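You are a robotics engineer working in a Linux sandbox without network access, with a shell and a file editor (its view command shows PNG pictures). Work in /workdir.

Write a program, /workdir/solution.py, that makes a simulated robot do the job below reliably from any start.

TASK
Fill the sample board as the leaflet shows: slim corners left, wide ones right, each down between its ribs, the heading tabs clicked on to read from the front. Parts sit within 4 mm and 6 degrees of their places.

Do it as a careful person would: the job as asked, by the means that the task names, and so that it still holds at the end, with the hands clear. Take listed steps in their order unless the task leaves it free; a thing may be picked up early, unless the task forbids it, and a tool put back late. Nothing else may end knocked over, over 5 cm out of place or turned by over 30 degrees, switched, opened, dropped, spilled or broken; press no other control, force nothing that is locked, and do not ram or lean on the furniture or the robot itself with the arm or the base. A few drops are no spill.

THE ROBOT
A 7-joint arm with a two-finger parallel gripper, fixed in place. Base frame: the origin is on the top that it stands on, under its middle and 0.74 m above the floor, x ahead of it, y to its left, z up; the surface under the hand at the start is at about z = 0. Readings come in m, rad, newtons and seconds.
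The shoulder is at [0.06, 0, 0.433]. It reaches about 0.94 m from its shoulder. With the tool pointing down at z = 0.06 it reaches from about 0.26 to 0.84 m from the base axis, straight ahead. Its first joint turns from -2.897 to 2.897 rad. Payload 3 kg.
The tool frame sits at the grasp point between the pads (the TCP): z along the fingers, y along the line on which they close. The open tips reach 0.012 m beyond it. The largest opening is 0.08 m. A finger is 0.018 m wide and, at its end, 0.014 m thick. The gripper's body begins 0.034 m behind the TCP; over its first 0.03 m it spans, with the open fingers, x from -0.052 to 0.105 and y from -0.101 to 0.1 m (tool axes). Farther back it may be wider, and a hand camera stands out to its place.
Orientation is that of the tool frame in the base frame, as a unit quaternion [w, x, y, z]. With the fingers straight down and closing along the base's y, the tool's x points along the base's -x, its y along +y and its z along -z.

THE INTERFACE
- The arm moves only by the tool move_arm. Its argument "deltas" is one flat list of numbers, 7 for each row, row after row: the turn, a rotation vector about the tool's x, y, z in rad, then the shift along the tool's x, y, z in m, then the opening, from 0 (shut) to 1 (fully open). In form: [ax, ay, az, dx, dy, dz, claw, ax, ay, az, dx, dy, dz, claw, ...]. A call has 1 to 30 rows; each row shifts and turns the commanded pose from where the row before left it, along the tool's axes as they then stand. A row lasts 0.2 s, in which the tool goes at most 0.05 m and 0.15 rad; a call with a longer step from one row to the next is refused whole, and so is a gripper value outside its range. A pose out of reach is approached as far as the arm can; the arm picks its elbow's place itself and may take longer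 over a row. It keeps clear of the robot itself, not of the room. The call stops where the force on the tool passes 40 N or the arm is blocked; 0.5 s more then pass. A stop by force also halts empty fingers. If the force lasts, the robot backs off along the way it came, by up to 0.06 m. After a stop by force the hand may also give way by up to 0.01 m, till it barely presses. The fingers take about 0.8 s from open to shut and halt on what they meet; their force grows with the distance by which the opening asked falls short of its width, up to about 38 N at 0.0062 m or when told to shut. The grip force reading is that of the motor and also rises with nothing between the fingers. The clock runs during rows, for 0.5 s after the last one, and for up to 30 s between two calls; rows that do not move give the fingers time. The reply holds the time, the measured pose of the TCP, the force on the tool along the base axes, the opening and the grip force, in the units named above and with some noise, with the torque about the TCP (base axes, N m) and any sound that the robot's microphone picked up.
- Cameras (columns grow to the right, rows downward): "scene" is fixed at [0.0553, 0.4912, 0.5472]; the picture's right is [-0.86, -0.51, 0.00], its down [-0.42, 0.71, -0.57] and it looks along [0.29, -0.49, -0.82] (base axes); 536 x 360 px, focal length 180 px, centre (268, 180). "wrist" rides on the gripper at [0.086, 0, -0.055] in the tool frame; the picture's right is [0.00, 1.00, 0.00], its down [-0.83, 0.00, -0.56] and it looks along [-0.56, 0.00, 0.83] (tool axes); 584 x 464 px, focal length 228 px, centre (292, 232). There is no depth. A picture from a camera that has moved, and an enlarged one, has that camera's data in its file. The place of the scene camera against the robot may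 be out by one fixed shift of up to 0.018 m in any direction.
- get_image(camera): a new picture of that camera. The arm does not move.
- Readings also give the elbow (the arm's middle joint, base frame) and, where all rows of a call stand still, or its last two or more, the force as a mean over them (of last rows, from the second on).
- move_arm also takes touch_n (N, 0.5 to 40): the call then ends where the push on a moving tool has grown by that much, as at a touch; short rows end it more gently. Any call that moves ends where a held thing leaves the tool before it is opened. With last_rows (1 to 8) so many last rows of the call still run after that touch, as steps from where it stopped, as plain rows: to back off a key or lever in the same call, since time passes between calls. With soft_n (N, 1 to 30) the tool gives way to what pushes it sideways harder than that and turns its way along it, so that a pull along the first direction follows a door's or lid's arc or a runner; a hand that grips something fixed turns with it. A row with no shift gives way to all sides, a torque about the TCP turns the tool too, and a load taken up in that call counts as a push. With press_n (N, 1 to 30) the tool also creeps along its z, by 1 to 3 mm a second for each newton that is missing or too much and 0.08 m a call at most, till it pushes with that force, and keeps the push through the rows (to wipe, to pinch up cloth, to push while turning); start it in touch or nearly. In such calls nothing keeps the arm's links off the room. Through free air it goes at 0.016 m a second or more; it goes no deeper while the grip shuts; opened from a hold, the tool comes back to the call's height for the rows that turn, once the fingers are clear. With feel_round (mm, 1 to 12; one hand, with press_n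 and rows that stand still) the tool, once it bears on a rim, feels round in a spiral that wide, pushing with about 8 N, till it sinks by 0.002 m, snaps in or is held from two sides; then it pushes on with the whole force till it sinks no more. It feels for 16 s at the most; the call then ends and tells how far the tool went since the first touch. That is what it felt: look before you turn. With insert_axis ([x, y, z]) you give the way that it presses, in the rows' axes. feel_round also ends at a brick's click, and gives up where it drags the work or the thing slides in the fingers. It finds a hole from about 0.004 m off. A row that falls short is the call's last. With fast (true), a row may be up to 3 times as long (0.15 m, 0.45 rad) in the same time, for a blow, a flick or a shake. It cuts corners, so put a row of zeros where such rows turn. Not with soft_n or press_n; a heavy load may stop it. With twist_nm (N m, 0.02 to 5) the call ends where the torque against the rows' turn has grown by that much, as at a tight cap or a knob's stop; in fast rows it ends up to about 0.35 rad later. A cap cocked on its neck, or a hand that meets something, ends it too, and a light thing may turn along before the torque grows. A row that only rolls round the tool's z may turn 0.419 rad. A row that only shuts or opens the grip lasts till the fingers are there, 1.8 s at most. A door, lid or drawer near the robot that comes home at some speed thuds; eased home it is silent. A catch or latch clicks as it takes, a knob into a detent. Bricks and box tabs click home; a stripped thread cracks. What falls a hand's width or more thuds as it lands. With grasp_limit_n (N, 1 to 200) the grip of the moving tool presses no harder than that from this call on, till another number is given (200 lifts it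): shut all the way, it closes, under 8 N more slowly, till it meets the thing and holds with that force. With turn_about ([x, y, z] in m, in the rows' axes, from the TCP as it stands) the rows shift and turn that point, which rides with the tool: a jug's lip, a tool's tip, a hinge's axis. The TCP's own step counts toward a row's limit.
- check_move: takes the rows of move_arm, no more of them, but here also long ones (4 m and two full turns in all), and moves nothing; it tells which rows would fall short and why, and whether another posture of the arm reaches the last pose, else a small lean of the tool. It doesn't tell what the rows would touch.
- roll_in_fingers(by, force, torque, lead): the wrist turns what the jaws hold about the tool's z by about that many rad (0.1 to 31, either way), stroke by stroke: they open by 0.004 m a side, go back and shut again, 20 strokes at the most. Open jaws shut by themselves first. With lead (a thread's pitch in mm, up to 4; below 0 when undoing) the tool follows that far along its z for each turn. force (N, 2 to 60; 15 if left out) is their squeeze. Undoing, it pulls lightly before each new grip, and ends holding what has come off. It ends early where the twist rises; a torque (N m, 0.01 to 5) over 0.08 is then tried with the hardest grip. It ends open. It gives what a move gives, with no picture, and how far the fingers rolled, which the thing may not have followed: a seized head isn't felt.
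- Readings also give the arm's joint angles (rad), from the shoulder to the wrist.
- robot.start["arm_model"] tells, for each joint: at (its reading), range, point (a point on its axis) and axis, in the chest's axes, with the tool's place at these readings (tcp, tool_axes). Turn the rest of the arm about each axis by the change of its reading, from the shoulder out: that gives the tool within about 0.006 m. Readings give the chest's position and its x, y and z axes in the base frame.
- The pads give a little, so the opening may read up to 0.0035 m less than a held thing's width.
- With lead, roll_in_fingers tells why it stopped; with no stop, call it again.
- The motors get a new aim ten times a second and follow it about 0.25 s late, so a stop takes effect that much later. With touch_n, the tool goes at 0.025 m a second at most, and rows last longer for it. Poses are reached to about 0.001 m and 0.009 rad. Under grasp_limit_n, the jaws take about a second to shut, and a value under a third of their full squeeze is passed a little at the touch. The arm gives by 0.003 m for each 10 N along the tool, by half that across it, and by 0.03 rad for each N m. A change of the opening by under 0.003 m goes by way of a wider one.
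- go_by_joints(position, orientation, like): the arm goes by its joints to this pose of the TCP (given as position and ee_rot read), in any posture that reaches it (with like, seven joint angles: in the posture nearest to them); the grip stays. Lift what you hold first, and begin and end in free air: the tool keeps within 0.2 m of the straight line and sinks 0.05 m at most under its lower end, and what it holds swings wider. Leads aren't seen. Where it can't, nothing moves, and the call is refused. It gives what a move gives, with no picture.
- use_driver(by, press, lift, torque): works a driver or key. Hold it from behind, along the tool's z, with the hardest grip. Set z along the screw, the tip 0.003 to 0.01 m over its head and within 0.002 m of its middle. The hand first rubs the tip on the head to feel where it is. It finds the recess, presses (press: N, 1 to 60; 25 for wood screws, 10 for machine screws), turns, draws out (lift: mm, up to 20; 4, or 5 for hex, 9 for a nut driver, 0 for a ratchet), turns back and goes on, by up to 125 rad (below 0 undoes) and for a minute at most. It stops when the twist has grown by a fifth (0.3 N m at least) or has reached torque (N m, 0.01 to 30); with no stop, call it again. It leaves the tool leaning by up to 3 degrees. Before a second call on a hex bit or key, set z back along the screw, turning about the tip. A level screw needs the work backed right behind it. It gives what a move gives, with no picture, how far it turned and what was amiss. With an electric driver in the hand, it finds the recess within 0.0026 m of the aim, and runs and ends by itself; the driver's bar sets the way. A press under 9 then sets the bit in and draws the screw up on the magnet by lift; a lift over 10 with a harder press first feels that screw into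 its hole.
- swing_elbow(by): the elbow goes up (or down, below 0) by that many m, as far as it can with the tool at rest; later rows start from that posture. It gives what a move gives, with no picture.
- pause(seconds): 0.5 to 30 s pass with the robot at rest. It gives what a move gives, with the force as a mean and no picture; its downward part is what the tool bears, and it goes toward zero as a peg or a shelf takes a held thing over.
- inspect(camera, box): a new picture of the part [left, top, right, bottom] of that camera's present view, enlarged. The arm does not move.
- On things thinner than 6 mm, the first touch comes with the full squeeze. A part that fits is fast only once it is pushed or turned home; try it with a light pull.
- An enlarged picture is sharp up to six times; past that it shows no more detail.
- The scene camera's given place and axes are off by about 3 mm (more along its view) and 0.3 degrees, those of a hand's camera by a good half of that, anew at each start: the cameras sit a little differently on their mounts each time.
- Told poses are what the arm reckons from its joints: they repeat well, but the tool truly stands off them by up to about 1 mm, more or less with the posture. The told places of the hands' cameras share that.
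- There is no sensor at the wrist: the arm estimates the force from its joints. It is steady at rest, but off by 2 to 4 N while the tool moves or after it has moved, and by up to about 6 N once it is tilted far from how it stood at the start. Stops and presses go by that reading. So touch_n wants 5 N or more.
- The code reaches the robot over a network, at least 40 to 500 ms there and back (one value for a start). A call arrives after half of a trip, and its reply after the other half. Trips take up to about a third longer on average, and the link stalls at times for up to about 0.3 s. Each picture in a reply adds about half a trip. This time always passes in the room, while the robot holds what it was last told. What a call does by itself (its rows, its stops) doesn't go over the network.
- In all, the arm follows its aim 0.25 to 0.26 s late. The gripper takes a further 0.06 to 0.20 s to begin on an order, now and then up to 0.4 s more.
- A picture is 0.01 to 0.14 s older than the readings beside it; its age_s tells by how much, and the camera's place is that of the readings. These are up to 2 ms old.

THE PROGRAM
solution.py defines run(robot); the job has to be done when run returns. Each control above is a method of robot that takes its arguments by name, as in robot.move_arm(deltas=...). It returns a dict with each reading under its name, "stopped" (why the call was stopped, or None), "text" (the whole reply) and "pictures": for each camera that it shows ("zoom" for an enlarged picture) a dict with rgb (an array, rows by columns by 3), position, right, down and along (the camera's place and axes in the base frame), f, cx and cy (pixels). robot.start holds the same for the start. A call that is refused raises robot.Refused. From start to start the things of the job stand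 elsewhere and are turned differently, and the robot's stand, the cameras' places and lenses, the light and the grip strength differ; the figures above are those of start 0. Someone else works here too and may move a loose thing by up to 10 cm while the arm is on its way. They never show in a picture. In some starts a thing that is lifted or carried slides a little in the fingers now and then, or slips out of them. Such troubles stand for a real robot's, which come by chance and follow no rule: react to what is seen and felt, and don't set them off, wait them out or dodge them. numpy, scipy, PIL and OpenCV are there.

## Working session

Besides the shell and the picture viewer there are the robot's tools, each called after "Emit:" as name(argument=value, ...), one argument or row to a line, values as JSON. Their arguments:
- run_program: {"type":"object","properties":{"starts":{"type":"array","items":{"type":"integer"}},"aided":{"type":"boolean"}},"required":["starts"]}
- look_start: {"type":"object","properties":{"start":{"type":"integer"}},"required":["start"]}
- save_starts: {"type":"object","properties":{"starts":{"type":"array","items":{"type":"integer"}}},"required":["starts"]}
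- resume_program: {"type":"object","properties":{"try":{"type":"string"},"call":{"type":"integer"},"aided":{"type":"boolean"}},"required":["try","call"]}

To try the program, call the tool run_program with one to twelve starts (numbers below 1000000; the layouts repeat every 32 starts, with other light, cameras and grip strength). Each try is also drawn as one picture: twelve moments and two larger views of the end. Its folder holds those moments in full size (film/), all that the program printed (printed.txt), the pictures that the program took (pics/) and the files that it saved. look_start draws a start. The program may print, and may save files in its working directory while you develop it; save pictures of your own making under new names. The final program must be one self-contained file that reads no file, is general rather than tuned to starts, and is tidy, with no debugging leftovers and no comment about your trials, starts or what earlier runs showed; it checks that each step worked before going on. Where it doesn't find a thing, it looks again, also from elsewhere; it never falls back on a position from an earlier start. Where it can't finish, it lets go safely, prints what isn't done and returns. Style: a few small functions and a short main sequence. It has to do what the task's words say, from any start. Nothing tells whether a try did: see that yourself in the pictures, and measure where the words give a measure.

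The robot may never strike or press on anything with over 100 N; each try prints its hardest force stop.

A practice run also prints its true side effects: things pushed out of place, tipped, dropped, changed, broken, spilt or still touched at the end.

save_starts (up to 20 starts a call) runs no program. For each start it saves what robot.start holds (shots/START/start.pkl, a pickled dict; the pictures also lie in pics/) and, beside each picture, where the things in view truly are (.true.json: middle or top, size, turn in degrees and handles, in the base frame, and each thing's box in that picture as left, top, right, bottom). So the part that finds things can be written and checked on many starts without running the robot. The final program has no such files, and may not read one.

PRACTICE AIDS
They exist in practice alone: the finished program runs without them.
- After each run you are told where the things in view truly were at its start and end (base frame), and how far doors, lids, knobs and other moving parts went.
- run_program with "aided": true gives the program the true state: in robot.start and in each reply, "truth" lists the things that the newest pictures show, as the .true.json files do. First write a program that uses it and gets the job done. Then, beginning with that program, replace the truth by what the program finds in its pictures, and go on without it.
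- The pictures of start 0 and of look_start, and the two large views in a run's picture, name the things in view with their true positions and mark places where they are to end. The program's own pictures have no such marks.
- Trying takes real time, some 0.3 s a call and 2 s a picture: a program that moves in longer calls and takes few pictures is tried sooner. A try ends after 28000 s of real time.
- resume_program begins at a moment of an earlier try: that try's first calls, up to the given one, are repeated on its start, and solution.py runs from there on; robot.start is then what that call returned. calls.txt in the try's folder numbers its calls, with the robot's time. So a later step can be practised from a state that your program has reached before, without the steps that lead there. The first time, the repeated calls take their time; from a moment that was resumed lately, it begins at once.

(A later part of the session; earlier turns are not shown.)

```bash
cd /workdir && cat p1_model.py p2_see.py
```

```text
"""Fills the corner sample board. The hand camera finds the board, the room and the pieces;
each piece is then picked, checked in the hand, put in its place and checked again."""
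from copy import copy
from dataclasses import dataclass, replace
from functools import cache
from itertools import islice, product

import cv2
import numpy as np
from scipy.optimize import least_squares, linear_sum_assignment
from scipy.spatial.transform import Rotation

# Lengths are in m. A pose is (x, y, z, yaw, pitch, roll). The board's frame has x to the back and y to the left.
FELT_HALF, FELT_Z, RIM, RIB = np.array([0.1525, 0.162]), 0.014, 0.006, 0.005
COLUMNS = (("slim", 0.012, 0.108, "green"), ("medium", 0.017, 0.0, "blue"), ("wide", 0.022, -0.108, "orange"))
ROWS = (("red", -0.0894), ("brown", -0.0387), ("gold", 0.012), ("white", 0.0627), ("black", 0.1134))
TAB_COLOURS = [column[3] for column in COLUMNS]
LEG, THICKNESS, TAB_LENGTH, TAB_WIDTH, TAB_HEIGHT = 0.066, 0.017, 0.068, 0.020, 0.013
PEG_ROW, PEG_SPAN = 0.1402, 0.049
LETTERING = {"SLIM": (0.041, 0.013), "MEDIUM": (0.051, 0.010), "WIDE": (0.047, 0.0135)}
LEAFLET_HEIGHT, LEAFLET_DEPTH = 0.265, 0.193

# Where the hand looks from, in the board's frame.
BOARD_VIEWS = ((0.05, 0, 0.28, 0, 0.45, 0), (0.03, 0, 0.24, -1.0, 0.4, 0), (0.02, -0.08, 0.11, -0.8, 0.25, 0),
               (0.02, 0.08, 0.11, 0.8, 0.25, 0), (0, 0, 0.24, 1.5, 0.4, 0))
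TABLE_VIEWS = ((-0.02, 0.28, 0.26, 0, 0.5, 0), (0.17, 0.28, 0.28, 0, 0.25, 0),
               (0.17, -0.28, 0.28, 0, 0.25, 0), (0, -0.28, 0.26, 0, 0.5, 0))

SHOULDER = np.array([0.06, 0.0, 0.433])
UPPER_ARM, FOREARM, ELBOW_OFFSET, WRIST_OFFSET, HAND_LENGTH = 0.316, 0.384, 0.0825, 0.088, 0.207
JOINT_RANGE = np.array([(-2.8, 2.8), (-1.7, 1.7), (-2.8, 2.8), (0.4, 2.92), (-2.8, 2.8), (-0.5, 3.0), (-3.61, 2.04)])
FLIP = np.diag([-1.0, 1.0, -1.0, 1.0])  # from the hand's frame (z up the fingers, camera at -x) to the tool's
PLATE = ((-0.15, 0.146), (-0.13, 0.217), (0.07, 0.10))
HAND = (((-0.022, 0.022), (-0.104, 0.104), (0.034, 0.105)),   # body
        ((-0.112, 0.055), (-0.018, 0.018), (0.045, 0.085)),   # camera and bracket
        ((-0.045, 0.045), (-0.045, 0.045), (0.105, 0.290)),   # flange
        ((-0.070, 0.0), (-0.070, 0.0), (0.110, 0.155)))       # handle

# Each colour is a line from sheen to shade: log red/green, log blue/green, log brightness against the ground.
SHADES = {"table": ((0.15, -0.29, 0.3), (0.15, -0.29, -0.9)),
          "felt": ((-0.12, 0.01, 0.3), (-0.14, 0.0, -0.8)),
          "black": ((-0.03, 0.02, -0.2), (-0.03, 0.01, -1.8)),
          "white": ((0.0, -0.02, 0.9), (0.0, -0.02, 0.1)),
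          "gold": ((0.03, -0.5, 0.5), (0.25, -1.2, -0.5)),
          "brown": ((0.14, -0.06, -0.1), (0.38, -0.3, -1.0)),
          "red": ((0.43, 0.0, 0.1), (1.2, -0.1, -0.8)),
          "green": ((-0.3, -0.15, 0.0), (-0.9, -0.4, -0.8)),
          "blue": ((-0.25, 0.3, 0.0), (-0.7, 0.7, -0.8)),
          "orange": ((0.38, -0.33, 0.2), (0.7, -1.0, -0.7))}
LOOKALIKES = {"black": ("white",), "white": ("black", "brown")}  # what sheen and shade make of these, close by


@dataclass(eq=False)
class Piece:
    """A corner (origin at its outer apex, legs along x and y) or a tab (origin in its middle, x along its text)."""
    name: str
    colour: str
    width: float
    outline: np.ndarray  # a row for each side, anticlockwise: start x, start y, height, whether it is painted
    slot: np.ndarray     # its place in the board's frame
    text: str = ""
    goal: np.ndarray = None
    pose: np.ndarray = None
    lie: str = "up"      # or "over", or "standing": then the pose is the middle of the lower leg, x along it
    pushes: int = 0      # since it was last lifted
    seated: bool = False


def slab(half_x, half_y, height):
    return np.array([(u * half_x, v * half_y, height, 1) for u, v in ((-1, -1), (1, -1), (1, 1), (-1, 1))])


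def list_pieces():
    """The pieces in the leaflet's order; a column is filled from the front, which leaves room for the fingers."""
    corners, tabs = [], []
    block = slab(TAB_LENGTH / 2, TAB_WIDTH / 2, TAB_HEIGHT)
    for size, w, y, tab_colour in COLUMNS:
        vee = np.array([(0, 0, 0.0166, 1), (LEG, 0, 0.015, 0), (LEG, w, 0.015, 1),
                        (w, w, 0.015, 1), (w, LEG, 0.015, 0), (0, LEG, 0.0166, 1)])
        for colour, x in ROWS:
            corners.append(Piece(f"{size} {colour} corner", colour, w, vee, at(x, y, FELT_Z, 0.75 * np.pi)))
        pegs = at(PEG_ROW, y, FELT_Z, -np.pi / 2)
        tabs.append(Piece(f"{size} tab", tab_colour, TAB_WIDTH, block, pegs, size.upper()))
    return corners + tabs


# ---------------------------------------------------------------- geometry

def at(x=0.0, y=0.0, z=0.0, yaw=0.0, pitch=0.0, roll=0.0):
    return np.array([x, y, z, yaw, pitch, roll], float)


def frame(pose):
    """The 4 x 4 matrix of a pose, or of each of many."""
    pose = np.asarray(pose, float)
    matrix = np.zeros(pose.shape[:-1] + (4, 4))
    matrix[..., :3, :3] = Rotation.from_euler("ZYX", pose[..., 3:]).as_matrix()
    matrix[..., :3, 3], matrix[..., 3, 3] = pose[..., :3], 1
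    return matrix


def carry(matrix, points):
    return points @ np.swapaxes(matrix[..., :3, :3], -1, -2) + matrix[..., None, :3, 3]


def local(pose, points):
    return carry(np.linalg.inv(frame(pose)), points)


def pose_of(matrix):
    return np.r_[matrix[:3, 3], Rotation.from_matrix(matrix[:3, :3]).as_euler("ZYX")]


def compose(outer, inner):
    """A pose that is given in the frame of another, in the base frame."""
    return pose_of(frame(outer) @ frame(inner))


def wrap(angle):
    return (angle + np.pi) % (2 * np.pi) - np.pi


def dot(a, b):
    return (a * b).sum(-1, keepdims=True)


def angle(a, b, axis):
    """The turn about an axis from one direction to another."""
    return np.arctan2(dot(np.cross(a, b), axis), dot(a, b))


def bearing(point):
    return np.arctan2(point[1] - SHOULDER[1], point[0] - SHOULDER[0])


def up(pose, height):
    return pose + at(z=height)


def top_of(piece, pose):
    return carry(frame(pose), piece.outline[:, :3])


def rim_points(piece):
    """Points along the lower and the upper edge of a piece."""
    ring = np.linspace(piece.outline[:, :2], np.roll(piece.outline[:, :2], -1, 0), 9).reshape(-1, 2)
    return np.r_[np.c_[ring, np.full(len(ring), 0.002)], np.c_[ring, np.full(len(ring), THICKNESS)]]


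def apart(piece, pose, other):
    """How far a piece moves sideways, at the most, from one pose to another."""
    return np.linalg.norm((top_of(piece, pose) - top_of(piece, other))[:, :2], axis=1).max()


def lattice(box, step):
    """Points that fill a box, which is given by its range along each axis."""
    axes = [np.linspace(low, high, int(np.ceil((high - low) / step)) + 1) for low, high in box]
    return np.stack(np.meshgrid(*axes, indexing="ij"), -1).reshape(-1, len(box))


def fingers(opening):
    """Boxes round the tips and the shanks of both fingers."""
    gap = opening / 2
    return [box for s in (1, -1) for box in (
        ((-0.009, 0.009), sorted((s * gap, s * (gap + 0.014))), (-0.012, 0.007)),
        ((-0.011, 0.011), sorted((s * (gap + 0.003), s * (gap + 0.028))), (0.012, 0.04)))]


# ---------------------------------------------------------------- seeing

FLAT, FREE = at(0.001, 0.001, 0, 0.02), at(0.001, 0.001, 0.001, 0.02, 0.025, 0.025)  # the steps of a fit


def tints(rgb):
    log = np.log(cv2.GaussianBlur(np.float32(rgb), (0, 0), 0.7) + 6)
    return np.dstack([log[..., 0] - log[..., 1], log[..., 2] - log[..., 1], log.mean(-1)])


def shade_gaps(tint, brightness_weight):
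    """For each colour, how unlike it each pixel is."""
    weight = np.float32([1, 1, brightness_weight])
    gaps = []
    for start, end in np.float32(list(SHADES.values())) * weight:
        offset, line = tint * weight - start, end - start
        share = np.clip(offset @ line / (line @ line + 1e-9), 0, 1)
        gaps.append(np.square(offset - share[..., None] * line).sum(-1))
    return np.array(gaps)


def fill_patches(mask, trim):
    """A mask with its holes and bites filled in, and without specks and lines less than trim pixels across."""
    cv2.drawContours(mask, cv2.findContours(mask, cv2.RETR_EXTERNAL, cv2.CHAIN_APPROX_SIMPLE)[0], -1, 1, cv2.FILLED)
    mask = cv2.morphologyEx(mask, cv2.MORPH_OPEN, cv2.getStructuringElement(cv2.MORPH_ELLIPSE, (trim, trim)))
    for patch in cv2.findContours(mask, cv2.RETR_EXTERNAL, cv2.CHAIN_APPROX_SIMPLE)[0]:
        if cv2.contourArea(patch) > 0.35 * cv2.contourArea(cv2.convexHull(patch)):
            cv2.fillConvexPoly(mask, cv2.convexHull(patch), 1)
    return mask


class View:
    """A picture of the hand camera, sorted into colours, with what the hand hides left out."""

    def __init__(self, picture, hand, opening, grey, mount):
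        self.told = np.eye(4)
        self.told[:3] = np.transpose([picture[key] for key in ("right", "down", "along", "position")])
        self.focal, self.centre = picture["f"], np.array([picture["cx"], picture["cy"]]) - 0.5
        self.remount(mount)
        self.tint = tints(picture["rgb"]) - grey
        self.clear = np.ones(self.tint.shape[:2], np.float32)
        for box in fingers(opening) + [((-0.022, 0.022), (-0.104, 0.104), (0.036, 0.06))]:
            self.hide(carry(hand, lattice(box, 1)))
        ground = self.clear * (shade_gaps(self.tint, 0).argmin(0) < 2)
        light, weight = (cv2.GaussianBlur(image, (0, 0), 20) for image in (ground * self.tint[..., 2], ground))
        self.tint[..., 2] -= light / (weight + 1e-6)
        gaps = shade_gaps(self.tint, 0.2)
        self.label, self.label_but_tabs = np.uint8(gaps.argmin(0)), np.uint8(gaps[:-len(TAB_COLOURS)].argmin(0))

    def remount(self, mount):
        """Corrects the camera's told place by a shift and a turn in its own axes."""
        error = np.eye(4)
        error[:3, :3], error[:3, 3] = Rotation.from_rotvec(mount[3:]).as_matrix(), mount[:3]
        self.camera = self.told @ error
        self.eye = self.camera[:3, 3]

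    def pixels(self, points):
        seen = (points - self.eye) @ self.camera[:3, :3]
        return self.centre + self.focal * seen[..., :2] / np.maximum(seen[..., 2:], 0.01)

    def on_plane(self, pixels, z):
        rays = np.c_[(pixels - self.centre) / self.focal, np.ones(len(pixels))] @ self.camera[:3, :3].T
        return self.eye + rays * (z - self.eye[2]) / rays[:, 2:]

    def hide(self, points):
        hull = cv2.convexHull(np.int32(self.pixels(points).round()))
        cv2.fillConvexPoly(self.clear, hull, 0)
        cv2.polylines(self.clear, [hull], True, 0, 5)

    def without(self, corners):
        """The same view with these corners left out."""
        view = copy(self)
        view.clear = self.clear.copy()
        for corner in corners:
            leg = lattice(((0, LEG), (0, corner.width), (0, THICKNESS)), 1)
            view.hide(carry(frame(corner.pose), leg))
            view.hide(carry(frame(corner.pose), leg[:, [1, 0, 2]]))
        return view

    def paint(self, colour, *lookalikes):
        label = self.label if colour in TAB_COLOURS else self.label_but_tabs
        mask = np.uint8(np.isin(label, [list(SHADES).index(name) for name in (colour, *lookalikes)]))
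        if colour in ("black", "blue", "green"):  # the wood's tint bleeds a pixel deep into these
            mask = cv2.dilate(mask, cv2.getStructuringElement(cv2.MORPH_CROSS, (3, 3)))
        if colour in TAB_COLOURS:
            mask = fill_patches(mask, int(0.003 * self.focal / self.eye[2]) * 2 + 1)
        return cv2.GaussianBlur(np.float32(mask), (0, 0), 0.8)

    def steepness(self, points):
        """How well points are seen, from 1 (from straight above) down to 0 (from the side)."""
        squares = np.square(self.eye - points)
        return 1 / (1 + 16 * (squares[..., :2].sum(-1) / squares[..., 2]) ** 2)

    def read(self, image, points):
        """The values of an image at points (rows by columns by 3) of the room; 0 outside the picture."""
        return cv2.remap(image, np.float32(self.pixels(points)), None, cv2.INTER_LINEAR)


def floor_grid(pose, half, step):
    """A square of level points round a pose, in rows along its x and columns along its y."""
    points = carry(frame(pose), lattice(((-half, half), (-half, half), (0, 0)), step))
    side = round(len(points) ** 0.5)
    return points.reshape(side, side, 3)


def largest_patch(mask, trim):
    """The largest connected part of a mask that is at least trim cells across."""
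    mask = cv2.morphologyEx(np.uint8(mask), cv2.MORPH_OPEN, np.ones((trim, trim), np.uint8))
    count, labels, stats, _ = cv2.connectedComponentsWithStats(mask)
    return labels == (1 + stats[1:, cv2.CC_STAT_AREA].argmax() if count > 1 else -1)


def spot_board(view):
    """The rough pose of the board, or None unless all its felt is in view."""
    grid = floor_grid(at(*view.eye[:2], FELT_Z), 0.6, 0.003)
    felt = grid[largest_patch(view.read(view.paint("felt") * view.clear, grid) > 0.5, 5)]
    if len(felt) < 4:
        return None
    centre, size, degrees = cv2.minAreaRect(np.float32(felt[:, :2]))
    if np.abs(np.sort(size) - 2 * FELT_HALF).max() > 0.02:
        return None
    yaw = np.radians(degrees) + (size[0] > size[1]) * np.pi / 2
    return at(*centre, yaw=wrap(yaw + np.pi * (np.cos(yaw - bearing(centre)) < 0)))


def follow_board(view, board):
    """The rough pose of a board that was seen before, though pieces now cut its felt up."""
    felt = Piece("board", "felt", 0, slab(*FELT_HALF, 0), board)
    pose, _ = refit(felt, view, up(board, FELT_Z), at(0.1, 0.1, 0, 0.3), at(0.002, 0.002, 0, 0.01))
    return up(pose, -FELT_Z)


def felt_border(view):
    """The places in the picture, finer than a pixel, where felt or grey turns into wood."""
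    warmth = view.tint[..., 0] - view.tint[..., 1] - 0.17
    clear = cv2.erode(view.clear, np.ones((21, 21)))
    found = []
    for du, dv in ((1, 0), (0, 1)):
        here, there = warmth[:-1, :-1], np.roll(warmth, (-dv, -du), (0, 1))[:-1, :-1]
        v, u = np.nonzero((here * there < 0) & (clear[:-1, :-1] > 0))
        share = here[v, u] / (here[v, u] - there[v, u])
        found.append(np.c_[u + share * du, v + share * dv])
    return np.concatenate(found)


def calibrate(views, board):
    """Fits the camera's mount and the board's pose to the felt's border. Also gives the misfit, in pixels."""
    def misfit(x, view, pixels):
        view.remount(x[:6])
        points = view.on_plane(pixels, FELT_Z)
        outside = (np.abs(local(at(x[6], x[7], yaw=x[8]), points)[:, :2]) - FELT_HALF).max(1)
        return outside * view.focal / np.linalg.norm(points - view.eye, axis=1) - 100 * x[9]

    def misfits(x, edges):
        return np.concatenate([misfit(x, view, pixels) for view, pixels in edges] + [x[:6] / 0.01])

    x = np.r_[np.zeros(6), board[[0, 1, 3]], 0]
    borders = [(view, felt_border(view)) for view in views]
    for reach in (12, 4, 1.5):
        edges = [(view, pixels[np.abs(misfit(x, view, pixels)) < reach]) for view, pixels in borders]
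        x = least_squares(misfits, x, args=(edges,), loss="cauchy", f_scale=reach / 5, x_scale=0.001).x
    return x[:6], at(x[6], x[7], yaw=x[8]), np.median(np.abs(misfits(x, edges)))


class Room:
    """The table between its walls and the leaflet on it, as a map of heights."""
    CELL, HALF = 0.001, 0.9

    def __init__(self, views, board):
        self.board = board
        grid = floor_grid(board, 0.8, 0.004)
        wood = np.max([view.read(view.paint("table") * view.clear, grid) for view in views], 0) > 0.6
        wood |= (np.abs(local(board, grid)[..., :2]) < FELT_HALF + 2 * RIM).all(-1)
        wood = largest_patch(wood, 3)
        table = grid[wood]
        self.axes = min((at(yaw=board[3] + turn) for turn in np.arange(-0.3, 0.3, 0.005)),
                        key=lambda axes: np.ptp(local(axes, table)[:, 1]))
        x, y, _ = local(self.axes, table).T
        self.front, self.back, self.right, self.left = x.min(), x.max(), y.min(), y.max()
        x, y, _ = np.moveaxis(local(self.axes, grid), -1, 0)
        behind = (local(board, grid)[..., 0] > 0) & (x < self.back) & (y > self.right) & (y < self.left)
        leaflet = largest_patch(behind & ~wood, 9)
        self.foot, self.sides = x[leaflet].min(), (y[leaflet].min(), y[leaflet].max())
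        self.wedge = carry(frame(self.axes), np.array([(self.foot + u, v, z) for v in self.sides for u, z in (
            (0, 0), (LEAFLET_DEPTH, 0), (LEAFLET_DEPTH, LEAFLET_HEIGHT))]))
        self.bare = self.draw_heights()

    def coordinates(self, pose):
        """The x and the y of each cell of the map in the frame of a level pose."""
        line = np.linspace(-self.HALF, self.HALF, round(2 * self.HALF / self.CELL) + 1, dtype=np.float32)
        x, y, cos, sin = np.float32([*pose[:2], np.cos(pose[3]), np.sin(pose[3])])
        u, v = line[:, None] - x, line - y
        return cos * u + sin * v, cos * v - sin * u

    def draw_heights(self):
        (x, y), gap = self.coordinates(self.axes), 0.007
        heights = np.clip((x + gap - float(self.foot)) / LEAFLET_DEPTH * LEAFLET_HEIGHT, 0, LEAFLET_HEIGHT + gap)
        heights *= (y > self.sides[0] - gap) & (y < self.sides[1] + gap)
        heights[(x > self.back - gap) | (y < self.right + gap) | (y > self.left - gap)] = 2
        (x, y), half = self.coordinates(self.board), FELT_HALF + RIM + 0.005
        heights[(np.abs(x) < half[0]) & (np.abs(y) < half[1])] = FELT_Z
        return heights

    def heights_with(self, pieces, without=None):
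        """The map with the known pieces drawn into it."""
        heights = self.bare.copy()
        for piece in sorted((p for p in pieces if p.pose is not None and p is not without), key=lambda p: p.pose[2]):
            corners = top_of(piece, piece.pose)
            cells, top = self.cells(corners)[:, ::-1].copy(), corners[:, 2].max() + 0.002
            cv2.fillPoly(heights, [cells], top)
            cv2.polylines(heights, [cells], True, top, 4)
        return heights

    def blank(self, view):
        """Leaves the floor, the walls, the leaflet and the robot's plate out of a view."""
        points = view.on_plane(np.argwhere(np.ones_like(view.clear))[:, ::-1], 0)
        on_table = (self.under(points) < 0.02) & (local(self.axes, points)[:, 0] > self.front + 0.02)
        view.clear *= on_table.reshape(view.clear.shape)
        view.hide(self.wedge)
        view.hide(lattice(PLATE, 1))

    def cells(self, points):
        last = len(self.bare) - 1
        return np.int32(np.clip((points[..., :2] + self.HALF) / self.CELL + 0.5, 0, last))

    def under(self, points, heights=None):
        cells = self.cells(points)
        return (self.bare if heights is None else heights)[cells[..., 0], cells[..., 1]]


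def sample_outline(piece):
    """Points along the upper edge of a piece, the outward normals there, and whether the flank below is painted."""
    start = piece.outline[:, :2]
    sides = np.roll(start, -1, 0) - start
    lengths = np.linalg.norm(sides, axis=1)
    counts = np.int32(np.ceil(lengths / 0.009))
    side = np.repeat(np.arange(len(counts)), counts)
    share = np.concatenate([(np.arange(count) + 0.5) / count for count in counts])
    points = np.c_[start[side] + share[:, None] * sides[side], piece.outline[side, 2]]
    return points, np.c_[sides[side, 1], -sides[side, 0], 0 * side] / lengths[side, None], piece.outline[side, 3]


def likeness(piece, matrices, sights, reach):
    """For each placing of a piece, from 0 to 1: how well its paint fills its outline and ends there."""
    points, normals, painted = sample_outline(piece)
    tops, normals = carry(matrices, points), normals @ np.swapaxes(matrices[:, :3, :3], 1, 2)
    total, weight, best_seen = 0, 1e-9, 0
    for view, paint in sights:
        slant = (view.eye - tops) / (view.eye - tops)[..., 2:]
        facing = (slant * normals).sum(-1)
        flank = (facing > 0) * painted
        edges = tops - (flank * points[:, 2])[..., None] * matrices[:, None, :3, 2]
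        seen = view.read(view.clear, edges - reach * normals) * view.read(view.clear, edges + reach * normals)
        # A flank that is seen at a grazing angle mirrors the ground, so its foot is a poor witness.
        trust = seen * np.where(flank * (facing < 0.5), 0.3, 1) * view.steepness(tops)
        contrast = sum(view.read(paint, edges - k * reach * normals) - view.read(paint, edges + k * reach * normals)
                       for k in (0.5, 1)) / 2
        filled = (seen * view.read(paint, tops - 0.006 * normals)).sum(1) / (seen.sum(1) + 1e-9)
        total, weight = total + (trust * contrast).sum(1) * filled, weight + trust.sum(1)
        best_seen = np.maximum(best_seen, seen.mean(1))
    return total / weight * np.minimum(best_seen / 0.6, 1)


def fit(piece, sights, start, steps, place=frame):
    """Climbs from a start to the pose whose placing best explains the pictures; gives it with its likeness."""
    moves = np.array([move for move in product(*[(0, -step, step) if step else (0,) for step in steps])
                      if np.count_nonzero(move) <= 3])
    for scale in (4, 4, 2, 2, 2, 1, 1, 1, 0.5, 0.5, 0.25, 0.25):
        trials = start + scale * moves
        start = trials[likeness(piece, place(trials), sights, max(0.0015 * scale, 0.002)).argmax()]
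    return start, likeness(piece, place(start[None]), sights, 0.003)[0]


def prop_up(piece, sights, level):
    """A piece's level pose, unless it fits clearly better as propped up."""
    free, score = fit(piece, sights, level, FREE)
    raised = np.abs(top_of(piece, free) - top_of(piece, level))[:, 2].max() > 0.006
    return free if raised and score > likeness(piece, frame([level]), sights, 0.003)[0] + 0.08 else level


def draw_word(text):
    """A tab's lettering, in pixels of 0.5 mm."""
    word = cv2.putText(np.zeros((120, 800), np.uint8), text, (20, 100), cv2.FONT_HERSHEY_SIMPLEX, 3, 255, 12)
    x, y, w, h = cv2.boundingRect(word)
    size = [round(length / 0.0005) for length in LETTERING[text]]
    word = cv2.resize(np.float32(word[y:y + h, x:x + w]), size, interpolation=cv2.INTER_AREA)
    return cv2.GaussianBlur(word, (0, 0), 1.2)


def read_tab(tab, pose, views):
    """Turns a tab's pose the way its lettering runs; also tells how well that could be read."""
    face = floor_grid(compose(pose, at(z=TAB_HEIGHT, yaw=-np.pi / 2)), 0.03, 0.0005)[41:-41]
    word, match = draw_word(tab.text), np.zeros(2)
    for view in views:
        patch = view.read(view.tint, face)[..., 2]
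        match += view.read(view.clear, face).mean() * np.array([cv2.matchTemplate(
            np.float32(turned), word, cv2.TM_CCOEFF_NORMED).max() for turned in (patch, patch[::-1, ::-1])])
    return compose(pose, at(yaw=np.pi * match.argmax())), match.max()


def shows_moulding(corner, view):
    """Whether a dark line runs along one of a corner's legs; its back has none."""
    face = floor_grid(compose(corner.pose, at(LEG / 2, LEG / 2, 0.016)), LEG / 2, 0.0005)
    light, width = view.read(view.tint, face)[..., 2], round(corner.width / 0.0005)
    across = np.median(np.array([light, light.T])[:, width:-8, 3:width - 2], 1)
    banks = np.minimum(np.maximum.accumulate(across, 1), np.maximum.accumulate(across[:, ::-1], 1)[:, ::-1])
    return (banks - across).max() > 0.05


def shows_face(piece, view):
    """Whether a piece lies face up. The pose of a tab that does is turned the way it reads."""
    if not piece.text:
        return shows_moulding(piece, view)
    turned, match = read_tab(piece, piece.pose, [view])
    if match > 0.45:
        piece.pose = turned
    return match > 0.45


def likely_poses(piece, sights, room, heights):
    """Rough poses, best first and each in another spot, at which a piece of this colour may lie."""
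    grid = floor_grid(room.board, 0.7, 0.005)
    grid[..., 2] = room.under(grid, heights)
    votes = sum(view.steepness(grid) * view.read((paint - 0.4) * view.clear, grid + (0, 0, 0.015))
                for view, paint in sights)
    seeds = grid[(votes > 0.01) & (room.under(grid) < 0.02)]
    poses = np.array([at(*seed, yaw) for seed in seeds for yaw in np.arange(0, 2 * np.pi, 0.2)]).reshape(-1, 6)
    if len(poses):
        middle = piece.outline[::len(piece.outline) // 2, :3].mean(0) * (1, 1, 0)
        poses[:, :3] = carry(frame(poses), -middle[None])[:, 0]
        batches = np.array_split(poses, len(poses) // 2000 + 1)
        scores = np.concatenate([likeness(piece, frame(batch), sights, 0.007) for batch in batches])
        while scores.max() > 0.15:
            best = poses[scores.argmax()]
            scores[np.linalg.norm(poses[:, :2] - best[:2], axis=1) < 0.03] = 0
            yield best


def is_seen_home(piece, pieces, views):
    """Whether a piece is seen in its place, rather than none or one of another width."""
    sights = [(view, view.paint(piece.colour)) for view in views]
    fits = {other: fit(other, sights, piece.goal, FLAT) for other in pieces if other.colour == piece.colour}
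    (pose, score), best = fits[piece], max(score for _, score in fits.values())
    return score > max(0.3, best - 0.12) and apart(piece, pose, piece.goal) < 0.004


def shows_board(view, room, pieces):
    """Whether felt and wood are seen where they belong, which they aren't if the board has been moved."""
    room.blank(view)
    for piece in pieces:
        if piece.pose is not None:
            view.hide(carry(frame(piece.pose), rim_points(piece)))
    grid = floor_grid(up(room.board, FELT_Z), 0.25, 0.003)
    outside = (np.abs(local(room.board, grid)[..., :2]) - FELT_HALF).max(-1)
    wood, felt = (view.read(view.paint(colour) * view.clear, grid) > 0.6 for colour in ("table", "felt"))
    return largest_patch(wood & (outside < -0.003) | felt & (outside > RIM + 0.003), 3).sum() < 60


def weigh_spot(loose, rough, sights, rest):
    """How each piece would lie at a rough pose, and how likely it is there; a tilt does not decide between widths."""
    near = [sight for sight in sights if sight[0].read(sight[0].clear, top_of(loose[0], rough)[None]).any()]
    level = [fit(piece, near, rough, up(FLAT, 0.001 * (rough[2] > 0)))[0] for piece in loose]
    poses = [prop_up(piece, near, pose) for piece, pose in zip(loose, level)]
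    as_level, as_propped = np.transpose([likeness(piece, frame(both), rest, 0.003)
                                         for piece, *both in zip(loose, level, poses)])
    return poses, as_level + as_propped.max() - as_level.max()


def search(loose, known, views, room):
    """Finds loose pieces of one colour anywhere on the table or the board."""
    colour = loose[0].colour
    sights = [(view, view.paint(colour)) for view in views]
    rest = [(view.without([piece for piece in known if piece.colour == colour]), paint) for view, paint in sights]
    roughs = likely_poses(loose[len(loose) // 2], rest, room, room.heights_with(known))
    spots = [weigh_spot(loose, rough, sights, rest) for rough in islice(roughs, len(loose) + 2)]
    if spots:
        poses, scores = map(np.array, zip(*spots))
        for spot, number in zip(*linear_sum_assignment(-scores)):
            piece, pose = loose[number], poses[spot, number]
            if scores[spot, number] > 0.35:
                piece.pose = read_tab(piece, pose, views)[0] if piece.text else pose


def search_standing(corner, known, views, room):
    """Finds a corner that stands on its side, by its lower leg."""
    leg = replace(corner, outline=slab((LEG - corner.width) / 2, THICKNESS / 2, corner.width))
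    search([leg], known, views, room)
    if leg.pose is not None:
        corner.pose, corner.lie = leg.pose * (1, 1, 1, 1, 0, 0), "standing"


def find_pieces(pieces, views, room):
    """Finds the loose pieces; the pose of one that isn't seen is None. One with nothing under it lies flat."""
    seated, loose = [piece for piece in pieces if piece.seated], [piece for piece in pieces if not piece.seated]
    for piece in pieces:
        piece.pose, piece.lie = piece.goal if piece.seated else None, "up"
    for colour in dict.fromkeys(piece.colour for piece in loose):
        search([piece for piece in loose if piece.colour == colour], seated, views, room)
    for piece in loose:
        if piece.pose is not None and piece.pose[2] != 0:
            props = room.under(carry(frame(piece.pose), rim_points(piece)), room.heights_with(pieces, piece))
            if not ((props > 0.01) & (props < 0.06)).any():
                sights = [(view, view.paint(piece.colour)) for view in views]
                piece.pose, _ = fit(piece, sights, piece.pose * (1, 1, 0, 1, 0, 0), FLAT)
        elif piece.pose is None and not piece.text:
            search_standing(piece, [other for other in pieces if other.pose is not None], views, room)


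def refit(piece, view, start, spread, steps, place=frame):
    """Fits a piece in one view, beginning anywhere within spread of start."""
    sights = [(view, view.paint(piece.colour, *LOOKALIKES.get(piece.colour, ())))]
    scale = np.where(steps, steps, 1)
    trials = start + scale * lattice([(-r, r) for r in spread / scale], 5)
    return fit(piece, sights, trials[likeness(piece, place(trials), sights, 0.006).argmax()], steps, place)
```

```bash
cd /workdir && cat p3_plan.py
```

```text
# ---------------------------------------------------------------- planning

TOPPLE_OPENING, TOW_OPENING = 0.052, PEG_SPAN + 0.015
CRUISE = 0.076  # at this height of the hand, even a corner that droops in the fingers clears the seated ones


@dataclass(eq=False)
class Grasp:
    pose: np.ndarray  # of the hand in the piece's frame, before the fingers shut
    held: np.ndarray  # the same, once they have drawn the piece into line
    laid: np.ndarray  # the same, as the piece is set down
    width: float
    opening: float
    lengthwise: bool  # only such a grasp leaves room to put the piece in its place


@cache
def list_grasps(piece):
    """The ways to hold a piece, best first: by its length, across it, and for tight spots askew or off centre."""
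    w, quarter = piece.width, np.pi / 2
    if piece.text:
        lengthwise = [(0, 0, yaw) for yaw in (quarter, -quarter)]
        across = [(x, 0, yaw) for x in (0, 0.022, -0.022) for yaw in (0, np.pi)]
    else:
        lengthwise = [spot for v, turn in ((w / 2, 0), (w / 2, np.pi), (0.004, 0))
                      for spot in ((LEG / 2, v, turn - quarter), (v, LEG / 2, turn + np.pi))]
        across = [spot for u, turn in product((w + 0.014, w + 0.024, 0.057), (np.pi, 0))
                  for spot in ((u, w / 2, turn), (w / 2, u, turn + quarter))]
    kinds = [(lengthwise, TAB_LENGTH if piece.text else LEG, 0, 0)]
    skews = (0, 0.25, -0.25, 0.5, -0.5, 0.7, -0.7)
    kinds += [(across, w, skew, shift) for shift in (0, 0.016, -0.016) for skew in skews]
    grasps = []
    for spots, width, skew, shift in kinds:
        opening = min(width / np.cos(skew) + 0.018 * abs(np.tan(skew)) + 2 * abs(shift) + 0.013, 0.08)
        tips = RIB + 0.001 if spots is lengthwise and not piece.text else 0.003
        for pitch, (x, y, yaw) in product((0, 0.3, 0.55, -0.25, 0.7, 0.8), spots):
            ahead, height = 0.006 * np.sin(pitch), tips + tip_drop(pitch)
            pose = compose(at(x, y, 0, yaw + skew), at(ahead, shift, height, 0, pitch))
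            held = compose(at(x, y, 0, yaw), at(ahead, 0, height, 0, pitch))
            grasps.append(Grasp(pose, held, held, width, opening, spots is lengthwise))
    return grasps


@cache
def turning_grasp(piece):
    """The hold with which a tab is rolled onto its next side, or a corner is stood up to be tipped over."""
    w, quarter = piece.width, np.pi / 2
    if piece.text:
        held = at(0, -0.003, 0.018, quarter, -0.4)
        return Grasp(held, held, at(0, 0.01, 0.0185, quarter, 0.85), TAB_LENGTH, 0.08, True)
    held = at(0.0608, w / 2, 0.018, 0, 0.8)
    return Grasp(held, held, at(LEG - 0.001, w / 2, 0.061, 0, -0.77), w, w + 0.013, False)


def stood_up(corner, pose):
    """The pose of a corner that was stood up from this one; its face then looks along -y."""
    return compose(pose, at(LEG + THICKNESS / 2, (LEG + corner.width) / 2, 0, np.pi / 2))


def tip_drop(pitch):
    """How far the lowest edge of a fingertip lies under the grasp point."""
    return 0.012 * np.cos(pitch) + 0.009 * abs(np.sin(pitch))


def hover(pose, piece_pose):
    """A hand's pose, raised till the piece clears the others."""
    return up(pose, max(0.042 - piece_pose[2], 0.025))


def radius(pose):
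    return np.hypot(*(pose[:2] - SHOULDER[:2]))


def outward(pose, distance):
    return pose + distance * at(np.cos(bearing(pose)), np.sin(bearing(pose)))


def twist(pose):
    """The hand's turn against the arm, 0 in the middle of the last joint's range."""
    return wrap(pose[3] - bearing(pose) - np.pi / 4)


@np.errstate(invalid="ignore")
def solve_arm(poses):
    """For each pose and each of many angles of the last joint: all joint angles, and balls round elbow and wrist."""
    x, y, z, tcp = np.moveaxis(frame(poses)[:, None, :3], -1, 0)
    q7 = np.arange(*JOINT_RANGE[6], 0.025)[:, None] + np.zeros_like(tcp[..., :1])
    out = np.cos(q7) * x + np.sin(q7) * y
    wrist, axis6 = tcp + HAND_LENGTH * z - WRIST_OFFSET * out, np.cross(z, out)
    span = np.sqrt(dot(wrist - SHOULDER, wrist - SHOULDER))
    line, (upper, fore) = (wrist - SHOULDER) / span, np.hypot((UPPER_ARM, FOREARM), ELBOW_OFFSET)
    spread = np.arccos((fore ** 2 + span ** 2 - upper ** 2) / (2 * fore * span)) + np.arctan(ELBOW_OFFSET / FOREARM)
    sideways, downward = dot(line, out), -dot(line, z)
    q6 = np.arctan2(sideways, downward) - np.arccos(np.cos(spread) / np.hypot(sideways, downward))
    axis5 = np.sin(q6) * out - np.cos(q6) * z
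    axis4 = np.cross(line, axis5) / np.sin(spread)
    elbow = wrist - FOREARM * axis5 + ELBOW_OFFSET * np.cross(axis4, axis5)
    axis3 = (UPPER_ARM * (elbow - SHOULDER) - ELBOW_OFFSET * np.cross(axis4, elbow - SHOULDER)) / upper ** 2
    axis1 = np.array([0.0, 0.0, 1.0])
    axis2 = np.cross(axis1, axis3) * np.sign(dot(axis3[..., :2], line[..., :2]))
    axis2 /= np.sqrt(dot(axis2, axis2))
    joints = np.concatenate([angle((0, 1, 0), axis2, axis1), angle(axis1, axis3, axis2), angle(axis2, axis4, axis3),
                             angle(axis3, axis5, axis4), angle(axis4, axis6, axis5), q6, q7], -1)
    return joints, np.stack([elbow - 0.06 * axis4, elbow + 0.06 * axis4, wrist, wrist + 0.075 * axis6], -2)


def postures(room, poses):
    """The least twisted joint angles for each pose that keep the arm off itself and the walls, or None."""
    joints, balls = solve_arm(poses)
    fits = ((joints >= JOINT_RANGE[:, 0]) & (joints <= JOINT_RANGE[:, 1])).all(-1) & (np.abs(joints[..., 4]) < 1.7)
    fits &= np.linalg.norm(balls[..., -1, :2] - SHOULDER[:2], axis=-1) > 0.132
    fits &= np.abs(joints[..., 6] + np.pi / 4 + twist(poses.T)[:, None]) < np.pi  # not a full turn off
    if room:
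        to_walls = carry(frame(room.axes), np.array([(1, 0, -0.6), (0, 1, -0.6), (0, -1, -0.6)]))
        skin = balls[fits][:, :, None] + 0.085 * to_walls
        fits[fits] = (skin[..., 2] > room.under(skin)).all((1, 2))
    strain = np.where(fits, joints[..., 2] ** 2 + 0.3 * joints[..., 4] ** 2, np.inf)
    return joints[np.arange(len(joints)), strain.argmin(1)] if fits.any(1).all() else None


def in_the_open(room, pose):
    """The nearest pose that is well clear of the robot's base, the board, the walls and the leaflet."""
    pose = up(outward(pose, max(0.35 - radius(pose), 0)), max(CRUISE - pose[2], 0))
    if room:
        x, y, _ = local(room.axes, pose[None, :3])[0]
        x, y = min(x, room.foot - 0.1), np.clip(y, room.right + 0.16, room.left - 0.16)
        pose[:2] = compose(room.axes, at(x, y))[:2]
    return pose


def route(room, start, end):
    """A way that leads out into the open, swings round the robot's base there, and leads in again."""
    first, last = in_the_open(room, start), in_the_open(room, end)
    ends = np.array([(bearing(p), p[2], np.clip(twist(q) + bearing(q) - bearing(p), -2.7, 2.7), *p[4:])
                     for p, q in ((first, start), (last, end))])
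    count = int(max(*np.ptp(ends, 0) / (0.45, 0.3, 0.8, 0.5, 0.5), abs(radius(last) - radius(first)) / 0.09)) + 2
    radii = map(radius, np.linspace(first, last, count))
    swing = [at(SHOULDER[0] + r * np.cos(a), r * np.sin(a), z, a + turn + np.pi / 4, *lean)
             for r, (a, z, turn, *lean) in zip(radii, np.linspace(*ends, count))]
    return [in_the_open(room, pose) for pose in swing] + [end]


def refine(poses, step, turn):
    """The same way in steps of at most this length and turn."""
    way = [poses[0]]
    for pose in poses[1:]:
        change = pose - way[-1]
        change[3] = wrap(change[3])
        count = int(max(np.linalg.norm(change[:3]) / step, np.linalg.norm(change[3:]) / turn)) + 1
        way += list(way[-1] + np.outer(np.arange(1, count + 1) / count, change))
    return np.array(way)


@cache
def hand_points(opening):
    return np.concatenate([lattice(box, 0.02) for box in HAND] + [lattice(box, 0.006) for box in fingers(opening)])


def is_free(room, heights, points):
    """Whether points lie above the heights and clear of the robot's plate and foot."""
    low, high = np.transpose(PLATE)
    in_plate = ((points > low - 0.005) & (points < high + 0.005)).all(-1)
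    in_foot = (np.linalg.norm(points[..., :2] - SHOULDER[:2], axis=-1) < 0.1) & (points[..., 2] > low[2])
    return not (in_plate | in_foot | (points[..., 2] < room.under(points, heights))).any()


def is_clear(room, heights, poses, opening, load=np.zeros((0, 3))):
    """Whether the arm, the hand and a load (points in the hand's frame) can go along these poses."""
    points = np.r_[hand_points(opening), load]
    if abs(twist(poses[-1])) > 3 or not is_free(room, heights, carry(frame(poses[-1]), points)):
        return False
    way = refine(poses, 0.02, 0.2)
    joints = postures(room, way) if is_free(room, heights, carry(frame(way), points)) else None
    return joints is not None and np.abs(np.diff(joints[:, 3:], axis=0)).max() < 0.7


def behind(piece, back):
    return compose(piece.goal, at(-back * 0.5 ** 0.5, -back * 0.5 ** 0.5, RIB))


def is_slidable(piece):
    """Whether the rib behind its slot is broad enough to lay it on."""
    return not piece.text and piece.colour != ROWS[-1][0]


def can_be_pushed_home(piece):
    """Whether a piece lies level at its place or, for a corner, on the rib straight behind it."""
    x, y, z = local(piece.goal, piece.pose[None, :3])[0]
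    in_line = -0.066 < x + y < 0 and abs(x - y) < 0.01 and abs(wrap(piece.pose[3] - piece.goal[3])) < 0.15
    return z < 0.012 and (in_line and is_slidable(piece) or apart(piece, piece.pose, piece.goal) < 0.007)


class Planner:
    """Finds the next move for one piece. Each kind of move gives None where it is not needed or not possible."""

    def __init__(self, room, pieces, piece, start, barred):
        self.room, self.piece, self.start, self.barred, self.rim = room, piece, start, barred, rim_points(piece)
        self.heights, self.others, self.takeable = room.heights_with(pieces), room.heights_with(pieces, piece), {}

    def is_barred(self, hand):
        return any((np.abs(frame(hand) - frame(other)) @ (0.1, 0.1, 0.1, 1)).max() < 0.012 for other in self.barred)

    def way(self, start, pose, grip):
        hand = compose(pose, grip)
        return route(self.room, start, hover(hand, pose)) + [hand]

    def can_take(self, grasp):
        if grasp not in self.takeable:
            way = self.way(self.start, self.piece.pose, grasp.pose)
            load = local(grasp.held, self.rim if self.piece.pose[2] == 0 else self.rim[:0])
            self.takeable[grasp] = (is_clear(self.room, self.heights, way, grasp.opening)
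                                    and is_clear(self.room, self.others, way[-3:], grasp.width, load)
                                    and not self.is_barred(way[-1]))
        return self.takeable[grasp]

    def can_hold(self, grasp, pose, grip):
        way = self.way(self.start, pose, grip)
        return (is_clear(self.room, self.others, way[-3:], grasp.opening, local(grasp.held, self.rim))
                and not self.is_barred(way[-1]))

    def can_carry(self, grasp, pose, target):
        lifted = hover(compose(pose, grasp.pose), pose)
        way = [lifted] + self.way(lifted, target, grasp.laid)
        return (self.can_hold(grasp, target, grasp.laid)
                and is_clear(self.room, self.others, way, grasp.width, local(grasp.held, self.rim)))

    def can_bring(self, grasp, target):
        return self.can_take(grasp) and self.can_carry(grasp, self.piece.pose, target)

    def can_sweep(self, way, opening):
        return is_clear(self.room, self.others, route(self.room, self.start, way[0]) + way[1:], opening)

    def can_turn(self, pose):
        grasp = turning_grasp(self.piece)
        return (is_clear(self.room, self.others, self.way(self.start, pose, grasp.pose), grasp.opening)
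                and self.can_carry(grasp, pose, pose)
                and (self.piece.text or self.tipping_way(stood_up(self.piece, pose), (1,))))

    def free_spots(self, turns):
        """Poses on the bare table with room all round the piece, in easy reach, the nearest first."""
        places = lattice(((0.1, 0.6), (-0.6, 0.6)), 0.025)
        gaps = np.linalg.norm(places - self.piece.pose[:2], axis=1)
        needed = (self.rim[:, None] + lattice(((-0.012, 0.012), (-0.012, 0.012), (0, 0)), 0.012)).reshape(-1, 3)
        for place, turn in product(places[np.argsort(gaps)][np.sort(gaps) > 0.04], turns):
            spot = at(*place, 0, self.piece.goal[3] + turn)
            if 0.28 < radius(spot) < 0.52 and is_free(self.room, self.others, carry(frame(spot), needed)):
                yield spot

    def endings(self, backs=(0.012, 0.02, 0.027, 0.034, 0.041)):
        """The grasps with which the piece can be laid in its place, and then those for the rib behind it."""
        piece = self.piece
        targets = [piece.goal] + [behind(piece, back) for back in backs if is_slidable(piece)]
        return ((grasp, target) for target in targets for grasp in list_grasps(piece)
                if grasp.lengthwise and self.can_hold(grasp, target, grasp.laid))

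    def stage(self, suits, turns=(0,)):
        """A grasp and a spot on the table that suits the move after it."""
        grasps = list(islice(filter(self.can_take, list_grasps(self.piece)), 4))
        spots = filter(suits, self.free_spots(turns)) if grasps else ()
        return next(((grasp, spot) for spot in spots for grasp in grasps if self.can_bring(grasp, spot)), None)

    def stroke(self, target, sides):
        """Where a fingertip on the piece's top begins and ends to wipe it to a target; side 0 is with shut fingers."""
        piece = self.piece
        spots = [(x, 0, TAB_HEIGHT) for x in (0, 0.024, -0.024)] if piece.text else [(0.01, 0.01, THICKNESS)]
        turns = sorted(np.arange(-np.pi, np.pi, np.pi / 24), key=abs)
        for side, spot, pitch, turn in product(sides, spots, (0.3, 0.55, 0, 0.45, 0.8), turns):
            edge, opening = at(-0.009 * np.sign(pitch), 0.052 * side, 0.012), 0.08 * abs(side)
            tip = compose(at(*spot, turn - piece.slot[3], pitch), edge)
            first, last = compose(piece.pose * (1, 1, 1, 1, 0, 0), tip), compose(target, tip)
            if (is_clear(self.room, self.others, [last, first], opening) and not self.is_barred(first)
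                    and self.can_sweep([up(first, 0.03)], opening)):
                return first, last, opening
        return None

    def tipping_way(self, pose, sides):
        """The way of the fingers, one at each end of a corner that stands at this pose, that tips it over."""
        for side, yaw, pitch in product(sides, (-np.pi / 2, np.pi / 2), (0, 0.3)):
            first, last = (compose(pose, at(0, side * y, 0.052, yaw, pitch)) for y in (-0.04, 0.03))
            way = [up(first, 0.04), first, last, up(last, 0.04)]
            if self.can_sweep(way, TOPPLE_OPENING):
                return way
        return None

    def tow(self, home):
        """Where to take the board by its middle pegs and where to leave it, if it was moved and that hinders."""
        shift = at(*(home - self.room.board)[:2])
        if np.linalg.norm(shift) < 0.012 or any(self.endings(())):
            return None
        end = home + 0.006 * shift / np.linalg.norm(shift)  # the board lags behind the hand
        for pitch, yaw in product((0, 0.3, 0.55), (0, np.pi)):
            grip = at(PEG_ROW, 0, FELT_Z + 0.002 + tip_drop(pitch), yaw, pitch)
            first, last = compose(self.room.board, grip), compose(end, grip)
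            way = [up(first, 0.03), first, last, up(last, 0.03)]
            if self.can_sweep(way, TOW_OPENING) and not self.is_barred(first):
                return first, last
        return None

    def topple(self):
        """The way that tips a standing corner over."""
        return self.tipping_way(self.piece.pose, (1, -1)) if self.piece.lie == "standing" else None

    def turn(self):
        """The grasp that turns an upset piece where it lies, else a move to a spot where that can be done."""
        if self.piece.lie != "over":
            return None
        grasp = turning_grasp(self.piece)
        if self.can_take(grasp) and self.can_turn(self.piece.pose):
            return grasp, self.piece.pose
        return self.stage(self.can_turn, np.arange(0, 2 * np.pi, np.pi / 4))

    def push(self):
        """The stroke that brings a piece home from close by."""
        return self.stroke(self.piece.goal, (0,)) if self.piece.pushes < 2 and can_be_pushed_home(self.piece) else None

    def lift(self):
        """A grasp and a target: the piece's place, else the rib behind it, else a spot to take it from anew."""
        if self.piece.lie != "up":
            return None
        on_table = self.piece.pose[2] == 0  # only there is its height sure
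        endings = list(self.endings(())) or list(self.endings())
        if not endings:
            return None if on_table else self.stage(lambda spot: True)
        for grasp, target in endings if on_table else ():
            if self.can_bring(grasp, target):
                return grasp, target
        return self.stage(lambda spot: any(self.can_hold(grasp, spot, grasp.held) for grasp, _ in endings[:3]))

    def drag(self):
        """A stroke that draws a piece on the table towards the open, if it could be put in its place from there."""
        pose = self.piece.pose
        if pose[2] == 0 and self.piece.lie != "standing" and any(self.endings()):
            x, y = (in_the_open(self.room, pose) - pose)[:2]
            for heading in np.arctan2(y, x) + np.array([0, 0.4, -0.4, 0.8, -0.8]):
                target = pose + 0.08 * at(np.cos(heading), np.sin(heading))
                if is_free(self.room, self.others, carry(frame(np.linspace(pose, target, 9)), self.rim)):
                    return self.stroke(target, (0, 1, -1))
        return None
```

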